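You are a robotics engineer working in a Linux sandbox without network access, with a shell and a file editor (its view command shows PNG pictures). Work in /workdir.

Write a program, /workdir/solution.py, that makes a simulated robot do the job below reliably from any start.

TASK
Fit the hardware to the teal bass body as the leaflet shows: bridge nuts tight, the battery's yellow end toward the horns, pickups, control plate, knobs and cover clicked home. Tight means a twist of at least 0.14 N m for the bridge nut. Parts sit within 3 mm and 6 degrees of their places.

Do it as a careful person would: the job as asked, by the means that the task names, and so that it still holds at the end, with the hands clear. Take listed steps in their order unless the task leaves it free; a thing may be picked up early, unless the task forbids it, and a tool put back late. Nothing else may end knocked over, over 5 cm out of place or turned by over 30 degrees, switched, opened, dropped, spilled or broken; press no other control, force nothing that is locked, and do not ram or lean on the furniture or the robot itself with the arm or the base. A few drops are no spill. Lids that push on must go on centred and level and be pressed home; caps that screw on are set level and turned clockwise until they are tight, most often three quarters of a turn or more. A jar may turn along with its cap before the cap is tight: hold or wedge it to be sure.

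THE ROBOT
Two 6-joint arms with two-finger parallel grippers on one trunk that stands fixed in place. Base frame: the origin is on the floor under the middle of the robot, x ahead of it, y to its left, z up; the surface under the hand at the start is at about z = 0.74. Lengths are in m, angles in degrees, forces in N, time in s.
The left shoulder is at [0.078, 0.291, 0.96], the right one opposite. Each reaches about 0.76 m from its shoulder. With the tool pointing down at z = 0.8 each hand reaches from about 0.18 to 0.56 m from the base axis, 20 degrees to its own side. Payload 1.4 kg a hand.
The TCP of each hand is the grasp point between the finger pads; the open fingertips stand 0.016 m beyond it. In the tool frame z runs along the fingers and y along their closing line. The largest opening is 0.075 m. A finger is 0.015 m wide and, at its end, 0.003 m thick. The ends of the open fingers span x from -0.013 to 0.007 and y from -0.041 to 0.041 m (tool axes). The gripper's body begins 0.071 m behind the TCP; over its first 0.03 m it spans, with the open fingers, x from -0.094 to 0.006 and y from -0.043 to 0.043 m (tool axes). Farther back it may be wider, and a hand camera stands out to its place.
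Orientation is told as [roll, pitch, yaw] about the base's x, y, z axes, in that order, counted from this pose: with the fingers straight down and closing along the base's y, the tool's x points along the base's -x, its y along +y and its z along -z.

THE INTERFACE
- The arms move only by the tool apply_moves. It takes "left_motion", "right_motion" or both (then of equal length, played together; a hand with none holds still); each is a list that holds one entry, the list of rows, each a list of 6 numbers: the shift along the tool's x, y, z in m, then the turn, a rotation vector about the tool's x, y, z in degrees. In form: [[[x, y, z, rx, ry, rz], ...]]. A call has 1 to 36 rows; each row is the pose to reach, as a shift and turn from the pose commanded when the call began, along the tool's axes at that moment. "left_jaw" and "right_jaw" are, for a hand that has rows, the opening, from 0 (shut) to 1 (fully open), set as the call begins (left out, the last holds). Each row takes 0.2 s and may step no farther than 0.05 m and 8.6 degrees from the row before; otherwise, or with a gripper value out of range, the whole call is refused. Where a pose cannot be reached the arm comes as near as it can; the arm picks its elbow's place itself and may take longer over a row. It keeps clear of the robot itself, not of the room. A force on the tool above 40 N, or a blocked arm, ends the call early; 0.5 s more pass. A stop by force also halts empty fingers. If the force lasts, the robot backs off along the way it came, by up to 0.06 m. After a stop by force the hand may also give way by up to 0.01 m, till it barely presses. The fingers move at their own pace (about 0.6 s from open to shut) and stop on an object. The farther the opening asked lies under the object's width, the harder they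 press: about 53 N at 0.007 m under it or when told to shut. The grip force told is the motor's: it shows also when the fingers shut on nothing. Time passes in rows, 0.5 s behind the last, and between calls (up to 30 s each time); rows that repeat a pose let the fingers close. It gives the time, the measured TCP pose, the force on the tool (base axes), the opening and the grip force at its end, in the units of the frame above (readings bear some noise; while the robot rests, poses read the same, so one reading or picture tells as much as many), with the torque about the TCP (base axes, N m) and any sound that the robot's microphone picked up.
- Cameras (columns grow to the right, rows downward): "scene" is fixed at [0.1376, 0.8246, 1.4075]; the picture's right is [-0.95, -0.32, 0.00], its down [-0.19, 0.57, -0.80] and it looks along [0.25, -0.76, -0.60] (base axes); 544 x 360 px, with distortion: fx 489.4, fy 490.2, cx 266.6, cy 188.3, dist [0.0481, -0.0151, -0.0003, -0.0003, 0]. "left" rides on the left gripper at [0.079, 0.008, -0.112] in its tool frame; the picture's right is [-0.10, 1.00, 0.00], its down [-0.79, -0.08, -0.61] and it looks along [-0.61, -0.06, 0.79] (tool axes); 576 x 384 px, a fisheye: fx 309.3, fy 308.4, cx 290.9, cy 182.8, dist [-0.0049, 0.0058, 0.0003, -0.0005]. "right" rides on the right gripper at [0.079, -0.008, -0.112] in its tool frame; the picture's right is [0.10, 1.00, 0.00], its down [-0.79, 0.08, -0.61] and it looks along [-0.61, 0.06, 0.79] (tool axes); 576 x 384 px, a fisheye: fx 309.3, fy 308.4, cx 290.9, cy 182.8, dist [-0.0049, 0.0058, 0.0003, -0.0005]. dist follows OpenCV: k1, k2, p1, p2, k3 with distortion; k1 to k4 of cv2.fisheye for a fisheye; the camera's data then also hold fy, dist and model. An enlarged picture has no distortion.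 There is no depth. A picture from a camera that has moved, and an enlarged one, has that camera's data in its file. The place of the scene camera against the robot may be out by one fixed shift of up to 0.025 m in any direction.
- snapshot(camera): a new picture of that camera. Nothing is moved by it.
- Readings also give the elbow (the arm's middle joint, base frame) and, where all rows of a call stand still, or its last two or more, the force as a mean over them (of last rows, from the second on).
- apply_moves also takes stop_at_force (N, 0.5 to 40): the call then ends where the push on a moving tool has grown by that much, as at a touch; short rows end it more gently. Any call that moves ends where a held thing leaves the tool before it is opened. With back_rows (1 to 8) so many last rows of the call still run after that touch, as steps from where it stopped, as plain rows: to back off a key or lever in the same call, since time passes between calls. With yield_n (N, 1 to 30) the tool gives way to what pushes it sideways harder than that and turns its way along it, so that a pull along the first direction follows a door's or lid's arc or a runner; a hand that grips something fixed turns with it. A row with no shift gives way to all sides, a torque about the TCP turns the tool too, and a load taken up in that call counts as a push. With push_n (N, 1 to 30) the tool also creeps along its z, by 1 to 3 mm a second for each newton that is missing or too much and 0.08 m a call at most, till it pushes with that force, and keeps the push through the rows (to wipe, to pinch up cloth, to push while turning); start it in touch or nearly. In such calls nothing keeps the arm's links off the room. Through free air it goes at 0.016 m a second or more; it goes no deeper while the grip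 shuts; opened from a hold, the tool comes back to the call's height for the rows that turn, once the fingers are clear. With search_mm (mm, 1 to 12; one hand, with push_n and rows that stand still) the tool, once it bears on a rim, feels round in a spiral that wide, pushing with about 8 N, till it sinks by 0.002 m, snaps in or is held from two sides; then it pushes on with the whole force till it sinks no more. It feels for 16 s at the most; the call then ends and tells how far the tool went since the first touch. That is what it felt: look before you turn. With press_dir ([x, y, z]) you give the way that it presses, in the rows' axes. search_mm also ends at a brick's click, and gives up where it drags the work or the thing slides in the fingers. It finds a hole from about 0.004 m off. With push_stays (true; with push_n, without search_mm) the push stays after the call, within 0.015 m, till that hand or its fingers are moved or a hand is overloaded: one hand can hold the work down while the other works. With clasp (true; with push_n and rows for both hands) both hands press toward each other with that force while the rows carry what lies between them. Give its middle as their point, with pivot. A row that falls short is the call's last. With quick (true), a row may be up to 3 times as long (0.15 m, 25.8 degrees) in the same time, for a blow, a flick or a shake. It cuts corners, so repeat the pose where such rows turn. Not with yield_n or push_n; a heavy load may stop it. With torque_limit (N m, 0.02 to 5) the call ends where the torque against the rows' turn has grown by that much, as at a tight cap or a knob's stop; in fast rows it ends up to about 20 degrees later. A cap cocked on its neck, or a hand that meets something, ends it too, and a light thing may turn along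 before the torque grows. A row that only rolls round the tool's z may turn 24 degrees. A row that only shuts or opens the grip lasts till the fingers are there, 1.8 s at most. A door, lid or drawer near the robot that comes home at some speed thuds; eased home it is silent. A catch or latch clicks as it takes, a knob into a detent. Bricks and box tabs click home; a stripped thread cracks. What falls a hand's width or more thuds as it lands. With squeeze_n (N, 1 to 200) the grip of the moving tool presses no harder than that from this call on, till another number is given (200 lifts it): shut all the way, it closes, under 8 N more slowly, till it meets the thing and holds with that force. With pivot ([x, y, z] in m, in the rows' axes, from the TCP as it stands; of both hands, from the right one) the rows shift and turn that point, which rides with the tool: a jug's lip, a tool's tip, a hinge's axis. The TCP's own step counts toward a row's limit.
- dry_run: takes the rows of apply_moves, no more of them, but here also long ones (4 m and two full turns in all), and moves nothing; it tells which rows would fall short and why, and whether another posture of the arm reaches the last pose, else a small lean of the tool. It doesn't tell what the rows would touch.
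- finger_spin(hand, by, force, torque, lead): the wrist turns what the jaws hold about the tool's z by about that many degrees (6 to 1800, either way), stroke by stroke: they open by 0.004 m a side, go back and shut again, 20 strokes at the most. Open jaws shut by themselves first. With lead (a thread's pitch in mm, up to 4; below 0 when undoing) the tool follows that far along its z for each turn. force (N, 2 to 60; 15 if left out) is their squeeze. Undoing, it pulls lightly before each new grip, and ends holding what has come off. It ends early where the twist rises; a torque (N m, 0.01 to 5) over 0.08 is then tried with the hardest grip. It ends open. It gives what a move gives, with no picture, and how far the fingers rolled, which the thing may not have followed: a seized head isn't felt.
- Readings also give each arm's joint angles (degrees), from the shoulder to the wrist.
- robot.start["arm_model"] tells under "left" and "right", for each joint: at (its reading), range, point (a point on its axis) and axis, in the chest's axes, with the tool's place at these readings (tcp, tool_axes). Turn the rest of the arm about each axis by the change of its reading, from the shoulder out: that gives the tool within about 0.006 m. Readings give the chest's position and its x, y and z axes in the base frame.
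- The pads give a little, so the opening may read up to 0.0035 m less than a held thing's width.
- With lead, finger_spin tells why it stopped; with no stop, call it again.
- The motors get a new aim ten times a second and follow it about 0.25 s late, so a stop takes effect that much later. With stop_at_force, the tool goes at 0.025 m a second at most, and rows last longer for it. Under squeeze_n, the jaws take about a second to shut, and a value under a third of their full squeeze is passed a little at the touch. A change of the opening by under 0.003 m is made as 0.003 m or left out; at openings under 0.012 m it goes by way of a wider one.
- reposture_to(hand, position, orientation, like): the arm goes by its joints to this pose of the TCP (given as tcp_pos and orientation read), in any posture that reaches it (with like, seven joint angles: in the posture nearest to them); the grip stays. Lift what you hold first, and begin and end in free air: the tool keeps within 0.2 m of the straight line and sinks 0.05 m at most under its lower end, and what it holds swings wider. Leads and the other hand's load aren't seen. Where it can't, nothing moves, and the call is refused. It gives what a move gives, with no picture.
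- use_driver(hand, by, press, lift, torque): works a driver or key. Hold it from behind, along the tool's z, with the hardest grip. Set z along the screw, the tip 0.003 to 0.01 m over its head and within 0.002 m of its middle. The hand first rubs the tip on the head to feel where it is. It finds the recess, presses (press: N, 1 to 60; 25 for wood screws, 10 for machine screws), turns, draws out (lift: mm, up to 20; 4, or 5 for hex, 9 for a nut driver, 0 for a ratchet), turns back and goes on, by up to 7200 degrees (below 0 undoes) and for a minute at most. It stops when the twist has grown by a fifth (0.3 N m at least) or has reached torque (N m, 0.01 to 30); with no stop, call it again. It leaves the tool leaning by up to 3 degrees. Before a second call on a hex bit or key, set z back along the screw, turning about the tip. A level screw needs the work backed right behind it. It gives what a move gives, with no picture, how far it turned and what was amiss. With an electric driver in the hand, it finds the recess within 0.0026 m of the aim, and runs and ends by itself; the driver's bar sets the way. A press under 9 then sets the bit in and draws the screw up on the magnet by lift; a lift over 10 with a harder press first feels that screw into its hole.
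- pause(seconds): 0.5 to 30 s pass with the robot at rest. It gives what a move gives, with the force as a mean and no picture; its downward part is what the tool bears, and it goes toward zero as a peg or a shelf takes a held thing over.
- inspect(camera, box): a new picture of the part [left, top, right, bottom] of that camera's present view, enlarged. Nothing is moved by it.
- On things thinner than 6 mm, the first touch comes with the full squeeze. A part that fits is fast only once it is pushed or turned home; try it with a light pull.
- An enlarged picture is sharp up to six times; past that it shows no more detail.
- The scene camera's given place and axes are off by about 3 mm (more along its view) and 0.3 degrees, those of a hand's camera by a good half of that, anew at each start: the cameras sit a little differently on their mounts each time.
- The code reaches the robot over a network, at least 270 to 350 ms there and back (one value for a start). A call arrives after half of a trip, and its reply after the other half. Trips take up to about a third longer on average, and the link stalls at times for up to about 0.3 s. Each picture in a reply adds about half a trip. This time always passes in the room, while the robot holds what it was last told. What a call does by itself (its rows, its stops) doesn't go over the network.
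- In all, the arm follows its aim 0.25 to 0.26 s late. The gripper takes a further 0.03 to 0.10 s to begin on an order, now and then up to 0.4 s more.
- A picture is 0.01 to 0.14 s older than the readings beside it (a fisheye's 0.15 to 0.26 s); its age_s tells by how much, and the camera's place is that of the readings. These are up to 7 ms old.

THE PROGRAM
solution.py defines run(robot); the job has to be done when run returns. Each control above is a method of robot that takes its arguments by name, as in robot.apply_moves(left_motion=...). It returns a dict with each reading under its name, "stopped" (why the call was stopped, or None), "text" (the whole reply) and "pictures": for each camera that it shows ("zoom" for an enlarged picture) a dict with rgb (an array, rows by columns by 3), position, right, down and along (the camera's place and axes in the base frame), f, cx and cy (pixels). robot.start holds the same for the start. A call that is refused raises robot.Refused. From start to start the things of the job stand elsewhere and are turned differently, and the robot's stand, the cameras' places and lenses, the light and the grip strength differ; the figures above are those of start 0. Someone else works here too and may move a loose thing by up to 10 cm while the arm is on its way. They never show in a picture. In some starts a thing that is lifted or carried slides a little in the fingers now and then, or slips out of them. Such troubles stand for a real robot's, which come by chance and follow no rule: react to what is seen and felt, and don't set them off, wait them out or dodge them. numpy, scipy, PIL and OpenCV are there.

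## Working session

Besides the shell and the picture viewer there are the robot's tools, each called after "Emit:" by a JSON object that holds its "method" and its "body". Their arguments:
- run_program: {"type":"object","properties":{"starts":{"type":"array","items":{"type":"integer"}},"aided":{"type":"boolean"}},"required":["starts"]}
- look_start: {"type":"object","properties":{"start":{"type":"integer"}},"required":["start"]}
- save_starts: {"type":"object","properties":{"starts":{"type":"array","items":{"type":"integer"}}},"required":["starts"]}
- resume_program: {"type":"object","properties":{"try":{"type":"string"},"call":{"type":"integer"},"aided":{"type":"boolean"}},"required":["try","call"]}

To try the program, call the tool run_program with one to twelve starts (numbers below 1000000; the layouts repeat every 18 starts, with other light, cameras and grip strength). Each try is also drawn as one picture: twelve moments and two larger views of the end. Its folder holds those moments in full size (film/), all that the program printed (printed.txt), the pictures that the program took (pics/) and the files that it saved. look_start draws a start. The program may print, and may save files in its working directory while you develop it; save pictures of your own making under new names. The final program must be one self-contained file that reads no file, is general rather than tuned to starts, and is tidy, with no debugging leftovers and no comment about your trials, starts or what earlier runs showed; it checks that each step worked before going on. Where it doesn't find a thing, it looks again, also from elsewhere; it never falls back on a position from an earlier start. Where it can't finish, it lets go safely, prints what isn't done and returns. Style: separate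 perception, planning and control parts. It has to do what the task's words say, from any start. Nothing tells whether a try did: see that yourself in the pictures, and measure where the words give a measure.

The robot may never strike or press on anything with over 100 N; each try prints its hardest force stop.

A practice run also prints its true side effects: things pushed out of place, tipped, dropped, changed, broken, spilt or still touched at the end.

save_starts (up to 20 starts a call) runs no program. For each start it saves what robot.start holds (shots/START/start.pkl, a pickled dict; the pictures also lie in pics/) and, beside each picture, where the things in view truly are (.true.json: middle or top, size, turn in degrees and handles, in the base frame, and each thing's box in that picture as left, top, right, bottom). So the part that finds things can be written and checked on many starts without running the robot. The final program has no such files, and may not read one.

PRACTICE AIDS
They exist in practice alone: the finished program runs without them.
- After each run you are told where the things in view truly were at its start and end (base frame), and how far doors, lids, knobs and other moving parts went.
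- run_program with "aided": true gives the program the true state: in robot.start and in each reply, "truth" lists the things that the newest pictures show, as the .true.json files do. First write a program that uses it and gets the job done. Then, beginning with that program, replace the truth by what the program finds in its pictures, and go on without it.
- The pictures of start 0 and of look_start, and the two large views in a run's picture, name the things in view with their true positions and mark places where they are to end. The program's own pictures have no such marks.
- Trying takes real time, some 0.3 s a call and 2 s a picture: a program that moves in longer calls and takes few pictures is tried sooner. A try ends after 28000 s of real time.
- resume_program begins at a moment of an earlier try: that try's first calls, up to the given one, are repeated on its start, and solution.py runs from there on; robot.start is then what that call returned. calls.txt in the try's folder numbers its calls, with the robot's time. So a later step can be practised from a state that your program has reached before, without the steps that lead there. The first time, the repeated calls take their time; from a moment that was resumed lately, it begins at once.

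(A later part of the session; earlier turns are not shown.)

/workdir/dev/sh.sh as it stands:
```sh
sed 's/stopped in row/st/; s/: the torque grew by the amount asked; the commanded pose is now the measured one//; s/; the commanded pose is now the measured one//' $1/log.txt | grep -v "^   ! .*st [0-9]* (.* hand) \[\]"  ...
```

```bash
cd /workdir && sh dev/sh.sh runs/041_start51 | grep -v "^Trying" | awk '/TROUBLE \[666/{f=1} /== control/{f=0} f' | cut -c1-170 | head -42;  sh dev/sh.sh runs/041_start49 | grep -v "^Trying" | grep -B3 "TROUBLE \[198"; sh dev/sh.sh runs/041_start49 | grep -v "^Trying" | awk '/== battery cover/{f=1} f' | cut -c1-150 | sed -n '1,14p;30,50p'
```

```text
  TROUBLE [666|1081] the saddle does not lie as it did
   ! [668|1083]  ["left hand out of reach, approached as far as the arm can: row 1 (row 1: the arm would meet the robot's body; short by 0.009 m and 0.0 degrees)"]
   ! [669|1083]  ["left hand out of reach, approached as far as the arm can: row 1 (row 1: the arm would meet the robot's body; short by 0.012 m and 0.0 degrees)"]
   ! [670|1083]  ["left hand out of reach, approached as far as the arm can: row 1 (row 1: the arm would meet the robot's body; short by 0.013 m and 0.0 degrees)"]
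   ! [671|1084]  ["left hand out of reach, approached as far as the arm can: row 1 (row 1: the arm would meet the robot's body; short by 0.013 m and 0.0 degrees)"]
   ! [673|1085]  ["left hand out of reach, approached as far as the arm can: row 1 (row 1: the arm would meet the robot's body; short by 0.013 m and 0.0 degrees)"]
   ! [674|1085]  ["left hand out of reach, approached as far as the arm can: row 1 (row 1: the arm would meet the robot's body; short by 0.012 m and 0.0 degrees)"]
   ! [675|1085]  ["left hand out of reach, approached as far as the arm can: row 1 (row 1: the arm would meet the robot's body; short by 0.013 m and 0.0 degrees)"]
   ! [676|1086]  ["left hand out of reach, approached as far as the arm can: row 1 (row 1: the arm would meet the robot's body; short by 0.013 m and 0.0 degrees)"]
== saddle 2
  study [690|1103] saddle (174 374 750) T0 s0.68 n 3 sup 0.66 col 0.99 sure 2.7
  plan [690|1107] left ROUGH c3.8 r3.8 w18 o35 26>26 rest (331 241 752)
   ! [692|1111]  ["left hand out of reach, approached as far as the arm can: row 7 (row 7: the arm would meet the robot's body; short by 0.004 m and 3.0 degrees)"]
  sight (-0.9 0.1 1.1) 0.9 deg sup 0.64
   ! [694|1112]  ["left hand out of reach, approached as far as the arm can: row 1 (row 1: the arm would meet the robot's body; short by 0.012 m and 1.0 degrees)"]
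   ! [695|1112]  ["left hand out of reach, approached as far as the arm can: row 1 (row 1: the arm would meet the robot's body; short by 0.014 m and 1.0 degrees)"]
   ! [696|1113]  ["left hand out of reach, approached as far as the arm can: row 1 (row 1: the arm would meet the robot's body; short by 0.011 m and 1.0 degrees)"]
   ! [697|1114]  ["left hand out of reach, approached as far as the arm can: row 1 (row 1: the arm would meet the robot's body; short by 0.006 m and 0.0 degrees)"]
   ! [698|1114]  ["left hand out of reach, approached as far as the arm can: row 1 (row 1: the arm would meet the robot's body; short by 0.006 m and 0.0 degrees)"]
  TROUBLE [699|1115] the saddle is not in the fingers as it should be
== saddle 2
  study [712|1128] saddle (403 247 762) T0 s0.58 n 2 sup 0.69 col 0.96 sure 1.8
  plan [712|1128] left  c1.3 r1.1 w16 o27 -7>-8 
  sight (0.7 -1.6 0.9) 0.3 deg sup 0.72
  held (-1.0 0.1 0.9 -0.2 -0.1 0.3) 0.73 w14.8
   aim off (-1.6 -2.8 11.4 -0.3 1.2 -0.1) held (-0.2 -0.1 1.3 -0.0 1.1 0.1) 0.73 seat (0.4 1.6 0.4) 0.78 0.88
   aim off (-0.9 -0.2 5.4 0.1 0.4 -0.1) held (-0.1 0.3 -0.1 -0.1 0.4 -0.0) 0.72 seat (-1.0 0.5 0.4) 0.75 0.87
   aim off (1.2 0.7 -8.4 -0.4 -0.8 0.1) held (0.0 0.0 0.1 0.0 -0.1 -0.1) 0.70 seat (-1.7 0.6 0.1) 0.78 0.89
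   bear 4 (-0.1 -0.4 -2.3) 0.2 deg F (-1 2 3)
  measure [740|1160] 0.1 [([0.354, 0.111, 0.806], 0)]
CHECKPOINT saddle call 741 t 1595.3
== saddle 3
  study [751|1179] saddle (173 373 750) T0 s0.68 n 3 sup 0.69 col 1.00 sure 3.0
  plan [751|1187] left ROUGH c2.3 r2.3 w20 o39 15>15 rest (337 241 752)
  TROUBLE [754|1192] the saddle does not lie as it did
   ! [756|1193]  ["left hand out of reach, approached as far as the arm can: row 1 (row 1: the arm would meet the robot's body; short by 0.013 m and 0.0 degrees)"]
   ! [757|1193]  ["left hand out of reach, approached as far as the arm can: row 1 (row 1: the arm would meet the robot's body; short by 0.013 m and 0.0 degrees)"]
   ! [758|1194]  ["left hand out of reach, approached as far as the arm can: row 1 (row 1: the arm would meet the robot's body; short by 0.013 m and 0.0 degrees)"]
   ! [759|1194]  ["left hand out of reach, approached as far as the arm can: row 1 (row 1: the arm would meet the robot's body; short by 0.013 m and 0.0 degrees)"]
   ! [761|1195]  ["left hand out of reach, approached as far as the arm can: row 1 (row 1: the arm would meet the robot's body; short by 0.013 m and 0.0 degrees)"]
   ! [762|1195]  ["left hand out of reach, approached as far as the arm can: row 1 (row 1: the arm would meet the robot's body; short by 0.012 m and 0.0 degrees)"]
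   ! [763|1196]  ["left hand out of reach, approached as far as the arm can: row 1 (row 1: the arm would meet the robot's body; short by 0.013 m and 0.0 degrees)"]
  held (-1.3 0.5 1.7 0.5 0.5 0.4) 0.64 w31.3
  held (-0.2 1.2 -0.6 0.3 -0.2 0.3) 0.59 w31.3
  plan [197|390] right  c4.2 r3.8 w20 o31 -82>7 
  TROUBLE [198|392] no clear way for the right arm
== battery cover 0
  study [1108|1587] battery cover (461 -337 758) T0 s0.84 n 2 sup 0.82 col 1.00 sure 9.0
  plan [1108|1587] right  c5.7 r1.9 w63 o74 -30>-30 
  sight (1.3 -0.9 1.2) 0.3 deg sup 0.87
  held (-0.7 0.7 0.5 -0.1 -0.2 0.2) 0.84 w61.9
   aim off (1.2 -1.7 12.4 -0.1 0.3 -0.3) held (0.1 0.0 -0.3 -0.1 0.7 -0.0) 0.72 seat (0.9 0.4 2.0) 0.57 
   aim off (0.5 -1.0 4.6 -0.2 -1.5 0.5) held (0.2 -0.1 0.5 -0.2 -1.6 -0.3) 0.56 seat (0.6 0.5 2.5) 0.78 
   aim off (0.8 2.6 -0.9 0.5 -0.1 -0.1) held (0.3 0.3 0.1 -0.2 -0.0 0.3) 0.52 seat (0.2 -0.4 0.7) 0.77 
   aim off (0.3 -0.1 -0.3 0.1 0.2 -0.6) held (-0.7 -0.2 0.7 0.3 0.2 0.2) 0.49 seat (0.4 0.2 0.7) 0.77 
   aim off (0.9 0.2 -0.6 0.0 0.4 -0.2) held (-0.2 0.0 0.6 0.2 -0.1 0.1) 0.51 seat (-0.3 0.9 0.8) 0.76 
   aim off (1.1 -0.1 -0.5 0.1 -0.1 -0.4) held (-0.2 0.0 0.7 0.3 0.0 0.2) 0.50 seat (-0.6 1.2 0.7) 0.77 
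   aim off (-0.4 1.1 -0.3 -0.3 0.1 -0.3) held (-0.6 0.1 0.6 0.3 0.1 0.3) 0.50 seat (0.1 -0.1 0.8) 0.78 
   aim off (0.4 0.3 -0.4 -0.2 -0.2 -0.2) held (-0.1 0.1 0.8 0.3 -0.1 0.1) 0.51 seat (0.6 -1.1 0.4) 0.78 
   aim off (0.5 -0.2 -0.2 0.1 -0.2 -0.1) held (-0.4 -0.2 0.3 0.3 -0.1 0.2) 0.51 seat (0.5 -0.4 0.7) 0.79 
   aim off (0.2 1.9 0.5 0.5 -0.3 -0.1) held (-0.3 0.3 0.5 0.2 0.1 0.2) 0.52 seat (-0.5 1.6 0.9) 0.78 
   aim off (-1.2 -1.4 -0.4 -0.1 -0.6 0.6) held (0.3 -0.2 -0.2 -0.1 -0.2 -0.2) 0.51 seat (0.5 -0.9 0.7) 0.75 
  TROUBLE [1288|1792] the battery cover does not enter its seat
  held (-0.5 0.3 0.1 -0.2 1.3 -0.4) 0.81 w61.9
== battery cover 0
  study [1309|1815] battery cover (463 -336 759) T0 s0.84 n 2 sup 0.76 col 1.00 sure 9.0
  plan [1309|1816] right  c6.2 r2.0 w32 o42 -29>-30 
  sight (0.3 -3.5 -1.3) 2.6 deg sup 0.81
  held (-0.2 0.1 -3.3 -0.2 1.3 0.1) 0.74 w30.7
   aim off (-2.2 -1.5 11.0 -0.2 -0.1 -0.2) held (0.1 1.6 -0.2 0.1 0.0 -0.1) 0.68 seat (-0.3 1.7 2.3) 0.59 
   aim off (-0.6 0.9 6.0 -0.0 -0.1 0.3) held (-0.2 0.4 0.0 -0.1 0.1 -0.2) 0.59 seat (0.3 1.2 2.3) 0.61 
   aim off (1.0 1.7 -0.7 0.8 -0.3 -0.1) held (0.4 -0.0 0.6 0.2 -1.0 -0.1) 0.58 seat (0.0 1.0 0.8) 0.72 
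   aim off (-0.3 0.1 -7.1 0.1 0.3 0.3) held (0.1 0.2 0.7 -0.0 -0.6 0.0) 0.65 seat (-0.6 0.7 1.0) 0.67 
   bear 10 (-0.6 0.8 -1.5) 0.3 deg F (3 0 12)
   ! [1344|1854]  ['heard: snap']
   bear 18 (-1.9 -0.8 -4.9) 0.8 deg F (-1 -1 18)
  measure [1350|1861] -0.2 [([0.548, -0.013, 0.798], 0)]
CHECKPOINT battery cover call 1351 t 2615.5
All hardware is fitted.
```

```bash
cd /workdir && wc -l src/*.py
```

```text
    27 src/00_head.py
    97 src/10_geometry.py
    92 src/20_arm.py
   189 src/30_shapes.py
    79 src/40_models.py
   164 src/44_parts.py
   216 src/50_views.py
   204 src/54_body.py
   262 src/56_recognise.py
   194 src/57_spot.py
   217 src/60_terrain.py
   389 src/64_grasps.py
   207 src/70_control.py
   300 src/76_bench.py
   453 src/80_handling.py
    64 src/90_job.py
  3154 total
```

```bash
cd /workdir && cat src/00_head.py src/10_geometry.py src/20_arm.py src/44_parts.py
```

```text
"""Fit the hardware to the teal bass body, in the order of the leaflet.

The file has these parts: geometry, models (arm, hand, body, hardware), perception, planning,
control and the job itself. Lengths are in m and angles in degrees unless a name says otherwise;
the drawings of the models are in mm.
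"""
from contextlib import suppress
from copy import copy
from dataclasses import dataclass, field, replace
from functools import cache, cached_property
from itertools import product

import cv2
import numpy as np
from scipy.interpolate import CubicSpline
from scipy.optimize import least_squares
from scipy.spatial import ConvexHull, cKDTree
from scipy.spatial.transform import Rotation

MM = 0.001
HANDS = ("left", "right")


class Trouble(Exception):
    """A step did not work out; the message says what was seen or felt."""


# ======================================================================================
# Geometry
# ======================================================================================

X, Y, Z = np.eye(3)


def unit(v):
    v = np.asarray(v, float)
    return v / np.maximum(np.linalg.norm(v, axis=-1, keepdims=True), 1e-12)


def shift(x, y=None, z=None):
    """A translation, or a stack of them, as 4 x 4 matrices."""
    p = np.asarray(x, float) if y is None else np.stack(np.broadcast_arrays(x, y, z), -1)
    out = np.tile(np.eye(4), p.shape[:-1] + (1, 1))
    out[..., :3, 3] = p
    return out


def turn(axis, degrees=1.0):
    """A rotation by the vector axis * degrees, or a stack of them, as 4 x 4 matrices."""
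    v = np.asarray(axis, float) * np.radians(np.asarray(degrees, float))[..., None]
    out = np.tile(np.eye(4), v.shape[:-1] + (1, 1))
    if v.size:
        matrices = Rotation.from_rotvec(v.reshape(-1, 3)).as_matrix()
        out[..., :3, :3] = matrices.reshape(v.shape[:-1] + (3, 3))
    return out


def frame(x, y, z, origin=(0, 0, 0)):
    out = shift(origin)
    out[:3, :3] = np.array([x, y, z], float).T
    return out


def inverse(pose):
    out = np.zeros_like(pose)
    out[..., :3, :3] = np.swapaxes(pose[..., :3, :3], -1, -2)
    out[..., :3, 3] = -(out[..., :3, :3] @ pose[..., :3, 3:])[..., 0]
    out[..., 3, 3] = 1
    return out


def apply(pose, points):
    """Carry points by one pose, or a list of points by each of a stack of poses."""
    points = np.asarray(points, float)
    if pose.ndim == 2:
        return points @ pose[:3, :3].T + pose[:3, 3]
    return points @ np.swapaxes(pose[..., :3, :3], -1, -2) + pose[..., None, :3, 3]


def spin(pose):
    """The rotation of a pose alone."""
    out = pose.copy()
    out[..., :3, 3] = 0
    return out


def twist(pose):
    """A pose as six numbers: its shift and its rotation vector in degrees."""
    return np.r_[pose[:3, 3], Rotation.from_matrix(pose[:3, :3]).as_rotvec(degrees=True)]


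def untwist(numbers):
    return shift(numbers[:3]) @ turn(numbers[3:])


def angle(a, b):
    return np.degrees(np.arccos(np.clip((unit(a) * unit(b)).sum(-1), -1, 1)))


def swing(a, b):
    """The shortest rotation that takes direction a to direction b."""
    axis = np.cross(a, b)
    if np.linalg.norm(axis) < 1e-9:
        axis = np.cross(a, X if abs(unit(a)[0]) < 0.9 else Y)
    return turn(unit(axis), angle(a, b))


def heading(v):
    return np.degrees(np.arctan2(v[..., 1], v[..., 0]))


def level(pose, height):
    """The level pose at that height which is nearest to this one."""
    return shift(*pose[:2, 3], height) @ turn(Z, heading(pose[:3, 0]))


def gap(a, b):
    """Distance and angle between two poses."""
    return (np.linalg.norm(a[:3, 3] - b[:3, 3]), np.linalg.norm(twist(inverse(a) @ b)[3:]))


DOWN = np.diag([-1.0, 1.0, -1.0, 1.0])


# ======================================================================================
# Models: the arm
# ======================================================================================

class Kinematics:
    """One arm. It truly stands off its readings: in its foot, its joints and its hand."""

    LOW = np.array([-148.0, -88, 2, -88, 2, -118])
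    HIGH = np.array([173.0, 118, 175, 88, 178, 118])
    HUB, UPPER, FORE, KINK, WRIST, PALM, CRANK = 0.02, 0.264, 0.245, 0.06, 0.074, 0.1663, 0.044
    STIFFNESS = np.radians([80, 80, 80, 10, 10, 10])
    # How large its errors may be (mm, degrees): the joints' offsets and sag, foot and hand.
    SPREAD = np.r_[[1.5] * 3, [3.0] * 3, [0.7] * 3, 10, 10, 4, 0.5, 0.5, [1.0] * 3, [0.25] * 3]

    def __init__(self, start, hand):
        self.side = 1 if hand == "left" else -1
        points = np.array(start["arm_model"][hand]["point"])
        self.base = np.array([points[0, 0], points[0, 1], points[1, 2]]) + start["chest position"]
        self.set_errors(np.zeros(len(self.SPREAD)))
        self.ideal = copy(self)

    def set_errors(self, errors):
        self.errors = errors
        self.offset, self.sag, foot, lean, slip, skew = np.split(errors, [6, 9, 12, 14, 17])
        self.foot = shift(self.base + foot * MM) @ turn(np.r_[lean, 0])
        self.hand = shift(slip * MM) @ turn(skew)

    def links(self, q):
        """Frames of the elbow, the two wrist joints and the tool at these true angles."""
        q, s = np.moveaxis(np.asarray(q, float), -1, 0), self.side
        elbow = (self.foot @ turn(Z, -s * q[0]) @ shift(self.HUB, 0, 0) @ turn(Y, q[1])
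                 @ shift(0, 0, self.UPPER) @ turn(Y, q[2]))
        wrist = elbow @ shift(-self.KINK, 0, self.FORE) @ turn(Y, q[3])
        palm = wrist @ shift(0, 0, self.WRIST) @ turn(X, -s * (q[4] - 90))
        tool = palm @ turn(Z, -s * q[5]) @ shift(self.CRANK, 0, self.PALM) @ self.hand
        return elbow, wrist, palm, tool

    def forward(self, q):
        return self.links(q)[-1]

    def solve(self, tool):
        """True angles for these tool poses; not a number where they are out of reach."""
        tool = inverse(self.foot) @ tool @ inverse(self.hand)
        x, z = tool[..., :3, 0], tool[..., :3, 2]
        pivot = tool[..., :3, 3] - self.CRANK * x - self.PALM * z
        azimuth = np.arctan2(pivot[..., 1], pivot[..., 0])
        out = np.stack([np.cos(azimuth), np.sin(azimuth), 0 * azimuth], -1)
        across = np.cross(Z, out)
        pitch = np.arctan2((z * out).sum(-1), z[..., 2]) % (2 * np.pi)
        a = (pivot * out).sum(-1) - self.HUB - self.WRIST * np.sin(pitch)
        b = pivot[..., 2] - self.WRIST * np.cos(pitch)
        fore = np.hypot(self.FORE, self.KINK)
        cosine = (a * a + b * b - self.UPPER ** 2 - fore ** 2) / (2 * self.UPPER * fore)
        bend = np.arccos(np.where(np.abs(cosine) < 1, cosine, np.nan))
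        shoulder = np.arctan2(a, b) - np.arctan2(fore * np.sin(bend),
                                                 self.UPPER + fore * np.cos(bend))
        elbow = bend + np.arctan2(self.KINK, self.FORE)
        yaw = np.arcsin(np.clip((z * across).sum(-1), -1, 1))
        zero = out * np.cos(pitch)[..., None] - Z * np.sin(pitch)[..., None]
        roll = np.arctan2((x * np.cross(z, zero)).sum(-1), (x * zero).sum(-1))
        s = self.side
        return np.degrees(np.stack([-s * azimuth, shoulder, elbow, pitch - shoulder - elbow,
                                    np.pi / 2 + s * yaw, -s * roll], -1))

    def pressing(self, tools, points, force):
        """The angles to aim at, so that the soft joints press each tool down at its point."""
        q, local = self.solve(tools), apply(inverse(tools), points[:, None])
        moved = self.forward(q[:, None] + 0.01 * np.eye(6))[..., 2, :]
        sunk = points[:, 2:] - (moved[..., :3] * local).sum(-1) - moved[..., 3]
        return q + force * sunk / np.radians(0.01) / self.STIFFNESS

    def error(self, q):
        """True angles less their readings."""
        q = np.radians(np.asarray(q, float))
        wrist = 0.12 * np.sin(q[..., 1:4].sum(-1))
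        elbow = wrist + 0.48 * np.sin(q[..., 1] + q[..., 2] - np.arctan2(self.KINK, self.FORE))
        shoulder = elbow + 0.85 * np.sin(q[..., 1])
        out = np.zeros(q.shape) + self.offset
        out[..., 1:4] += self.sag * np.stack([shoulder, elbow, wrist], -1)
        return out

    def reading(self, q):
        """What the joints read at these true angles."""
        return q - self.error(q - self.error(q))

    def slack(self, q):
        """Degrees left to the nearest joint limit or to a stretched elbow."""
        read = q - self.error(q)
        room = np.minimum(read - self.LOW, self.HIGH - read).min(-1)
        return np.nan_to_num(np.minimum(room, 0.5 * (read[..., 2] - 24)), nan=-90)


@dataclass(eq=False)
class Kind:
    """One sort of hardware. Its frame stands at the middle of its underside when it is fitted.

    seats: its places in the body's frame (x, y, z in mm).
    entry: how far above its seat it begins to enter (mm).
    let_go: how far above its seat it is far enough in to be let go (mm).
    grips: the ways to hold it, each a closing line, a width and points between the pads (mm).
    faces: its directions that can point up when it lies at rest.
    twins: the turns that leave it looking the same.
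    aliases: the turns about its middle that only the marks on its top tell apart.
    clicks: whether it has to be pressed until it clicks.
    host: the part on which it sits, if that is not the body.
    """
    name: str
    shape: Shape
    seats: list
    entry: float
    let_go: float
    grips: list
    faces: list
    twins: np.ndarray
    round: bool = False
    aliases: np.ndarray = field(default_factory=lambda: turns(1))
    clicks: bool = False
    host: "Kind" = None

    @cached_property
    def size(self):
        return np.linalg.norm(np.ptp(self.shape.hull, axis=0))

    @cached_property
    def middle(self):
        return (self.shape.hull.min(0) + self.shape.hull.max(0)) / 2

    def turn_between(self, poses, pose):
        """By how many degrees poses differ from another one, as far as that can be told."""
        if self.round:
            return angle(poses[..., :3, 2], pose[:3, 2])
        trace = np.einsum("...ij,tij->...t", poses[..., :3, :3], (pose @ self.twins)[:, :3, :3])
        return np.degrees(np.arccos(np.clip((trace.max(-1) - 1) / 2, -1, 1)))

    def seat(self, number, height=0.0):
        return shift(np.array(self.seats[number], float) * MM + height * Z)


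def turns(count):
    return turn(Z, np.arange(count) * 360 / count)


def spots(diameter, xs, ys, height, material, weight):
    return [Mark(layers(circle(diameter, x, y, 12), height), material, weight)
            for x in xs for y in ys]


def underside(diameter, material):
    return Mark(layers(circle(diameter, sides=12)[::-1], 0), material, normal=(0, 0, -1))


def pickup(name, length, material, poles, x):
    core = layers(rounded(length - 2.6, 87.5, 2.3), 1.3, 30.8)
    shape = Shape([Solid(core, material, 1.3)],
                  spots(6, poles, STRINGS, 32.4, "spot" if material == "black" else "any", 0.7),
                  creases=0.3 if material == "black" else 0.2)
    grips = [(X, length, [(0, y, z) for y, z in ((0, 16), (0, 25), (22, 16), (22, 24))]),
             (Z, 32, [(0, y, 16) for y in (0, 22)])]
    return Kind(name, shape, [(x, 0, -20)], 20, 6, grips, [Z, -Z, X, Y], turns(2),
                aliases=turn(Y, [0, 180]), clicks=True)


STRINGS = (-28.5, -9.5, 9.5, 28.5)
SHAFTS = (-40, 0, 40)

WIDE_PICKUP = pickup("wide pickup", 36, "black", (-8, 8), -55.5)
SLIM_PICKUP = pickup("slim pickup", 20, "cream", (0,), 24.5)
BRIDGE = Kind(
    "bridge",
    Shape([Solid(layers(rounded(26, 130, 3.2), 0, 11), "chrome"),
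           Solid(layers(rounded(35, 80, 3.2, -17.5), 0, 11), "chrome")],
          spots(7, (0,), (-54, 54), 11, "black", 2) + spots(5.8, (-26,), STRINGS, 11, "black", 2)
          + [Mark(layers(rounded(17, 15.5, 0, 0, y), 11), weight=0.5) for y in STRINGS]),
    [(-135.5, 0, 0)], STUD_HEIGHT, 3, [(X, 48, [(-11, 0, 6.5), (-11, 0, 8)])], [Z], turns(1))
NUT = Kind(
    "bridge nut",
    Shape([Solid(layers(circle(23.7), 4.2, 13.8), "black"),
           Solid(layers(circle(13.8), 0, 4.2), "black")],
          spots(6.6, (0,), (0,), 14, "any", 1.5) + [underside(d, "any") for d in (8.3, 13.4)],
          step=1, creases=1),
    [(x, y, 11) for x, y in STUDS], STUD_HEIGHT - 11, 0,
    [(Y, 23.7, [(0, 0, 9), (0, 0, 6)]), (Z, 13.8, [(0, 0, 6.9)])], [Z, -Z, X], turns(24),
    round=True, host=BRIDGE)
SADDLE = Kind(
    "saddle",
    Shape([Solid(brick(15.8, 14.35, 0, 20, 0.8), "brass", 0.8)],
          [Mark(layers(rounded(14.2, 2.3), 20))], step=1, creases=0.15),
    [(-135.5, y, 4) for y in STRINGS], 7, 3,
    [(X, 15.8, [(0, 0, 10), (0, 0, 14)]), (Y, 14.35, [(0, 0, 10)]), (Z, 20, [(0, 0, 10)])],
    [Z, -Z, X, Y], turns(2), aliases=turn(Y, [0, 0, 180, 180]) @ turn(Z, [0, 90, 0, 90]),
    host=BRIDGE)
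SADDLE_CORE = Shape([Solid(brick(6, 14.35, 0, 20))], step=20)
PLATE = Kind(
    "control plate",
    Shape([Solid(layers(rounded(122, 29.8, 7.7), 19.6, 22.2), "chrome"),
           Solid(layers(rounded(108, 22, 4.5), 0, 19.6), "steel")]
          + [Solid(layers(circle(10.5, x, 0, 12), 22.2, 24.3), "chrome") for x in SHAFTS]
          + [Solid(layers(circle(5.8, x, 0, 12), 24.3, 36.1), "brass") for x in SHAFTS]),
    [(-85.5, -100, -19.6)], 19.6, 8,
    [(Y, 29.8, [(0, 0, 21)]), (X, 45.8, [(20, 0, 30)]), (Z, 22.2, [(20, 0, 11.1)])],
    [Z, unit([0, 19.6, 3.9])], turns(2), clicks=True)
KNOB = Kind(
    "knob",
    Shape([Solid(layers(circle(19.1), 0, 12.3), "black"),
           Solid(np.vstack([layers(circle(19.05), 12.3, 15.4), layers(circle(15.8), 17.1),
                            layers(circle(11), 18.5), layers(circle(4), 19)]), "chrome")],
          [underside(7.4, "any")], step=1),
    [(-85.5 + x, -100, 5) for x in SHAFTS], 11.5, 6,
    [(Y, 19, [(0, 0, 8)]), (Z, 19, [(0, 0, 9.5)])], [Z, -Z, X], turns(24), round=True,
    clicks=True, host=PLATE)
BATTERY = Kind(
    "battery",
    Shape([Solid(brick(33.5, 17, 0, 26, 0.7, -7.25), "blue", 0.7),
           Solid(brick(11.8, 17, 0, 26, 0.7, 15.4), "yellow", 0.7)]
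          + [Solid([(x, y, z + dz) for y, dz in circle(7, sides=12) for x in (21.3, 24)], "chrome")
             for z in (6.75, 19.25)], step=1.5),
    [(*BOX, -20)], 28, 18,
    [(Y, 17, [(-1, 0, z) for z in (5, 13, 21)]), (X, 48, [(0, 0, 19.25), (0, 0, 6.75)]), (Z, 26, [(-1, 0, 13)])],
    [Z, Y, X], np.array([np.eye(4), shift(0, 0, 0.026) @ turn(X, 180)]))
COVER = Kind(
    "battery cover",
    Shape([Solid(brick(63, 31.5, 0, 8), "black"), Solid(brick(63.2, 31.7, 8, 12.1, 1.1), "black", 1.1)],
          [Mark(layers(rounded(57.3, 25.9)[::-1], 0), normal=(0, 0, -1))], step=1.5),
    [(*BOX, 0)], 8, 4,
    [(line, width, [(0, 0, z) for z in (3, 6, 9)]) for line, width in ((Y, 31.5), (X, 63))],
    [Z, -Z, Y], turns(2), clicks=True)

LEAFLET_ORDER = (WIDE_PICKUP, SLIM_PICKUP, BRIDGE, NUT, SADDLE, PLATE, KNOB, BATTERY, COVER)


@dataclass(eq=False)
class Part:
    """One piece of hardware, its pose in the base frame and how well pictures bore that out.

    Once it is put in, it has a seat's number; it is fast when it has clicked or is tight.
    """
    kind: Kind
    pose: np.ndarray
    support: float = 1.0
    studied: bool = False
    number: int = None
    fast: bool = False

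    @property
    def centre(self):
        return apply(self.pose, self.kind.middle)

    @property
    def hull(self):
        return apply(self.pose, self.kind.shape.hull)

    def covers(self, points, margin):
        """Whether any of these points lies in the part or within so far of it."""
        return (self.kind.shape.depth(apply(inverse(self.pose), points)) > -margin).any()
```

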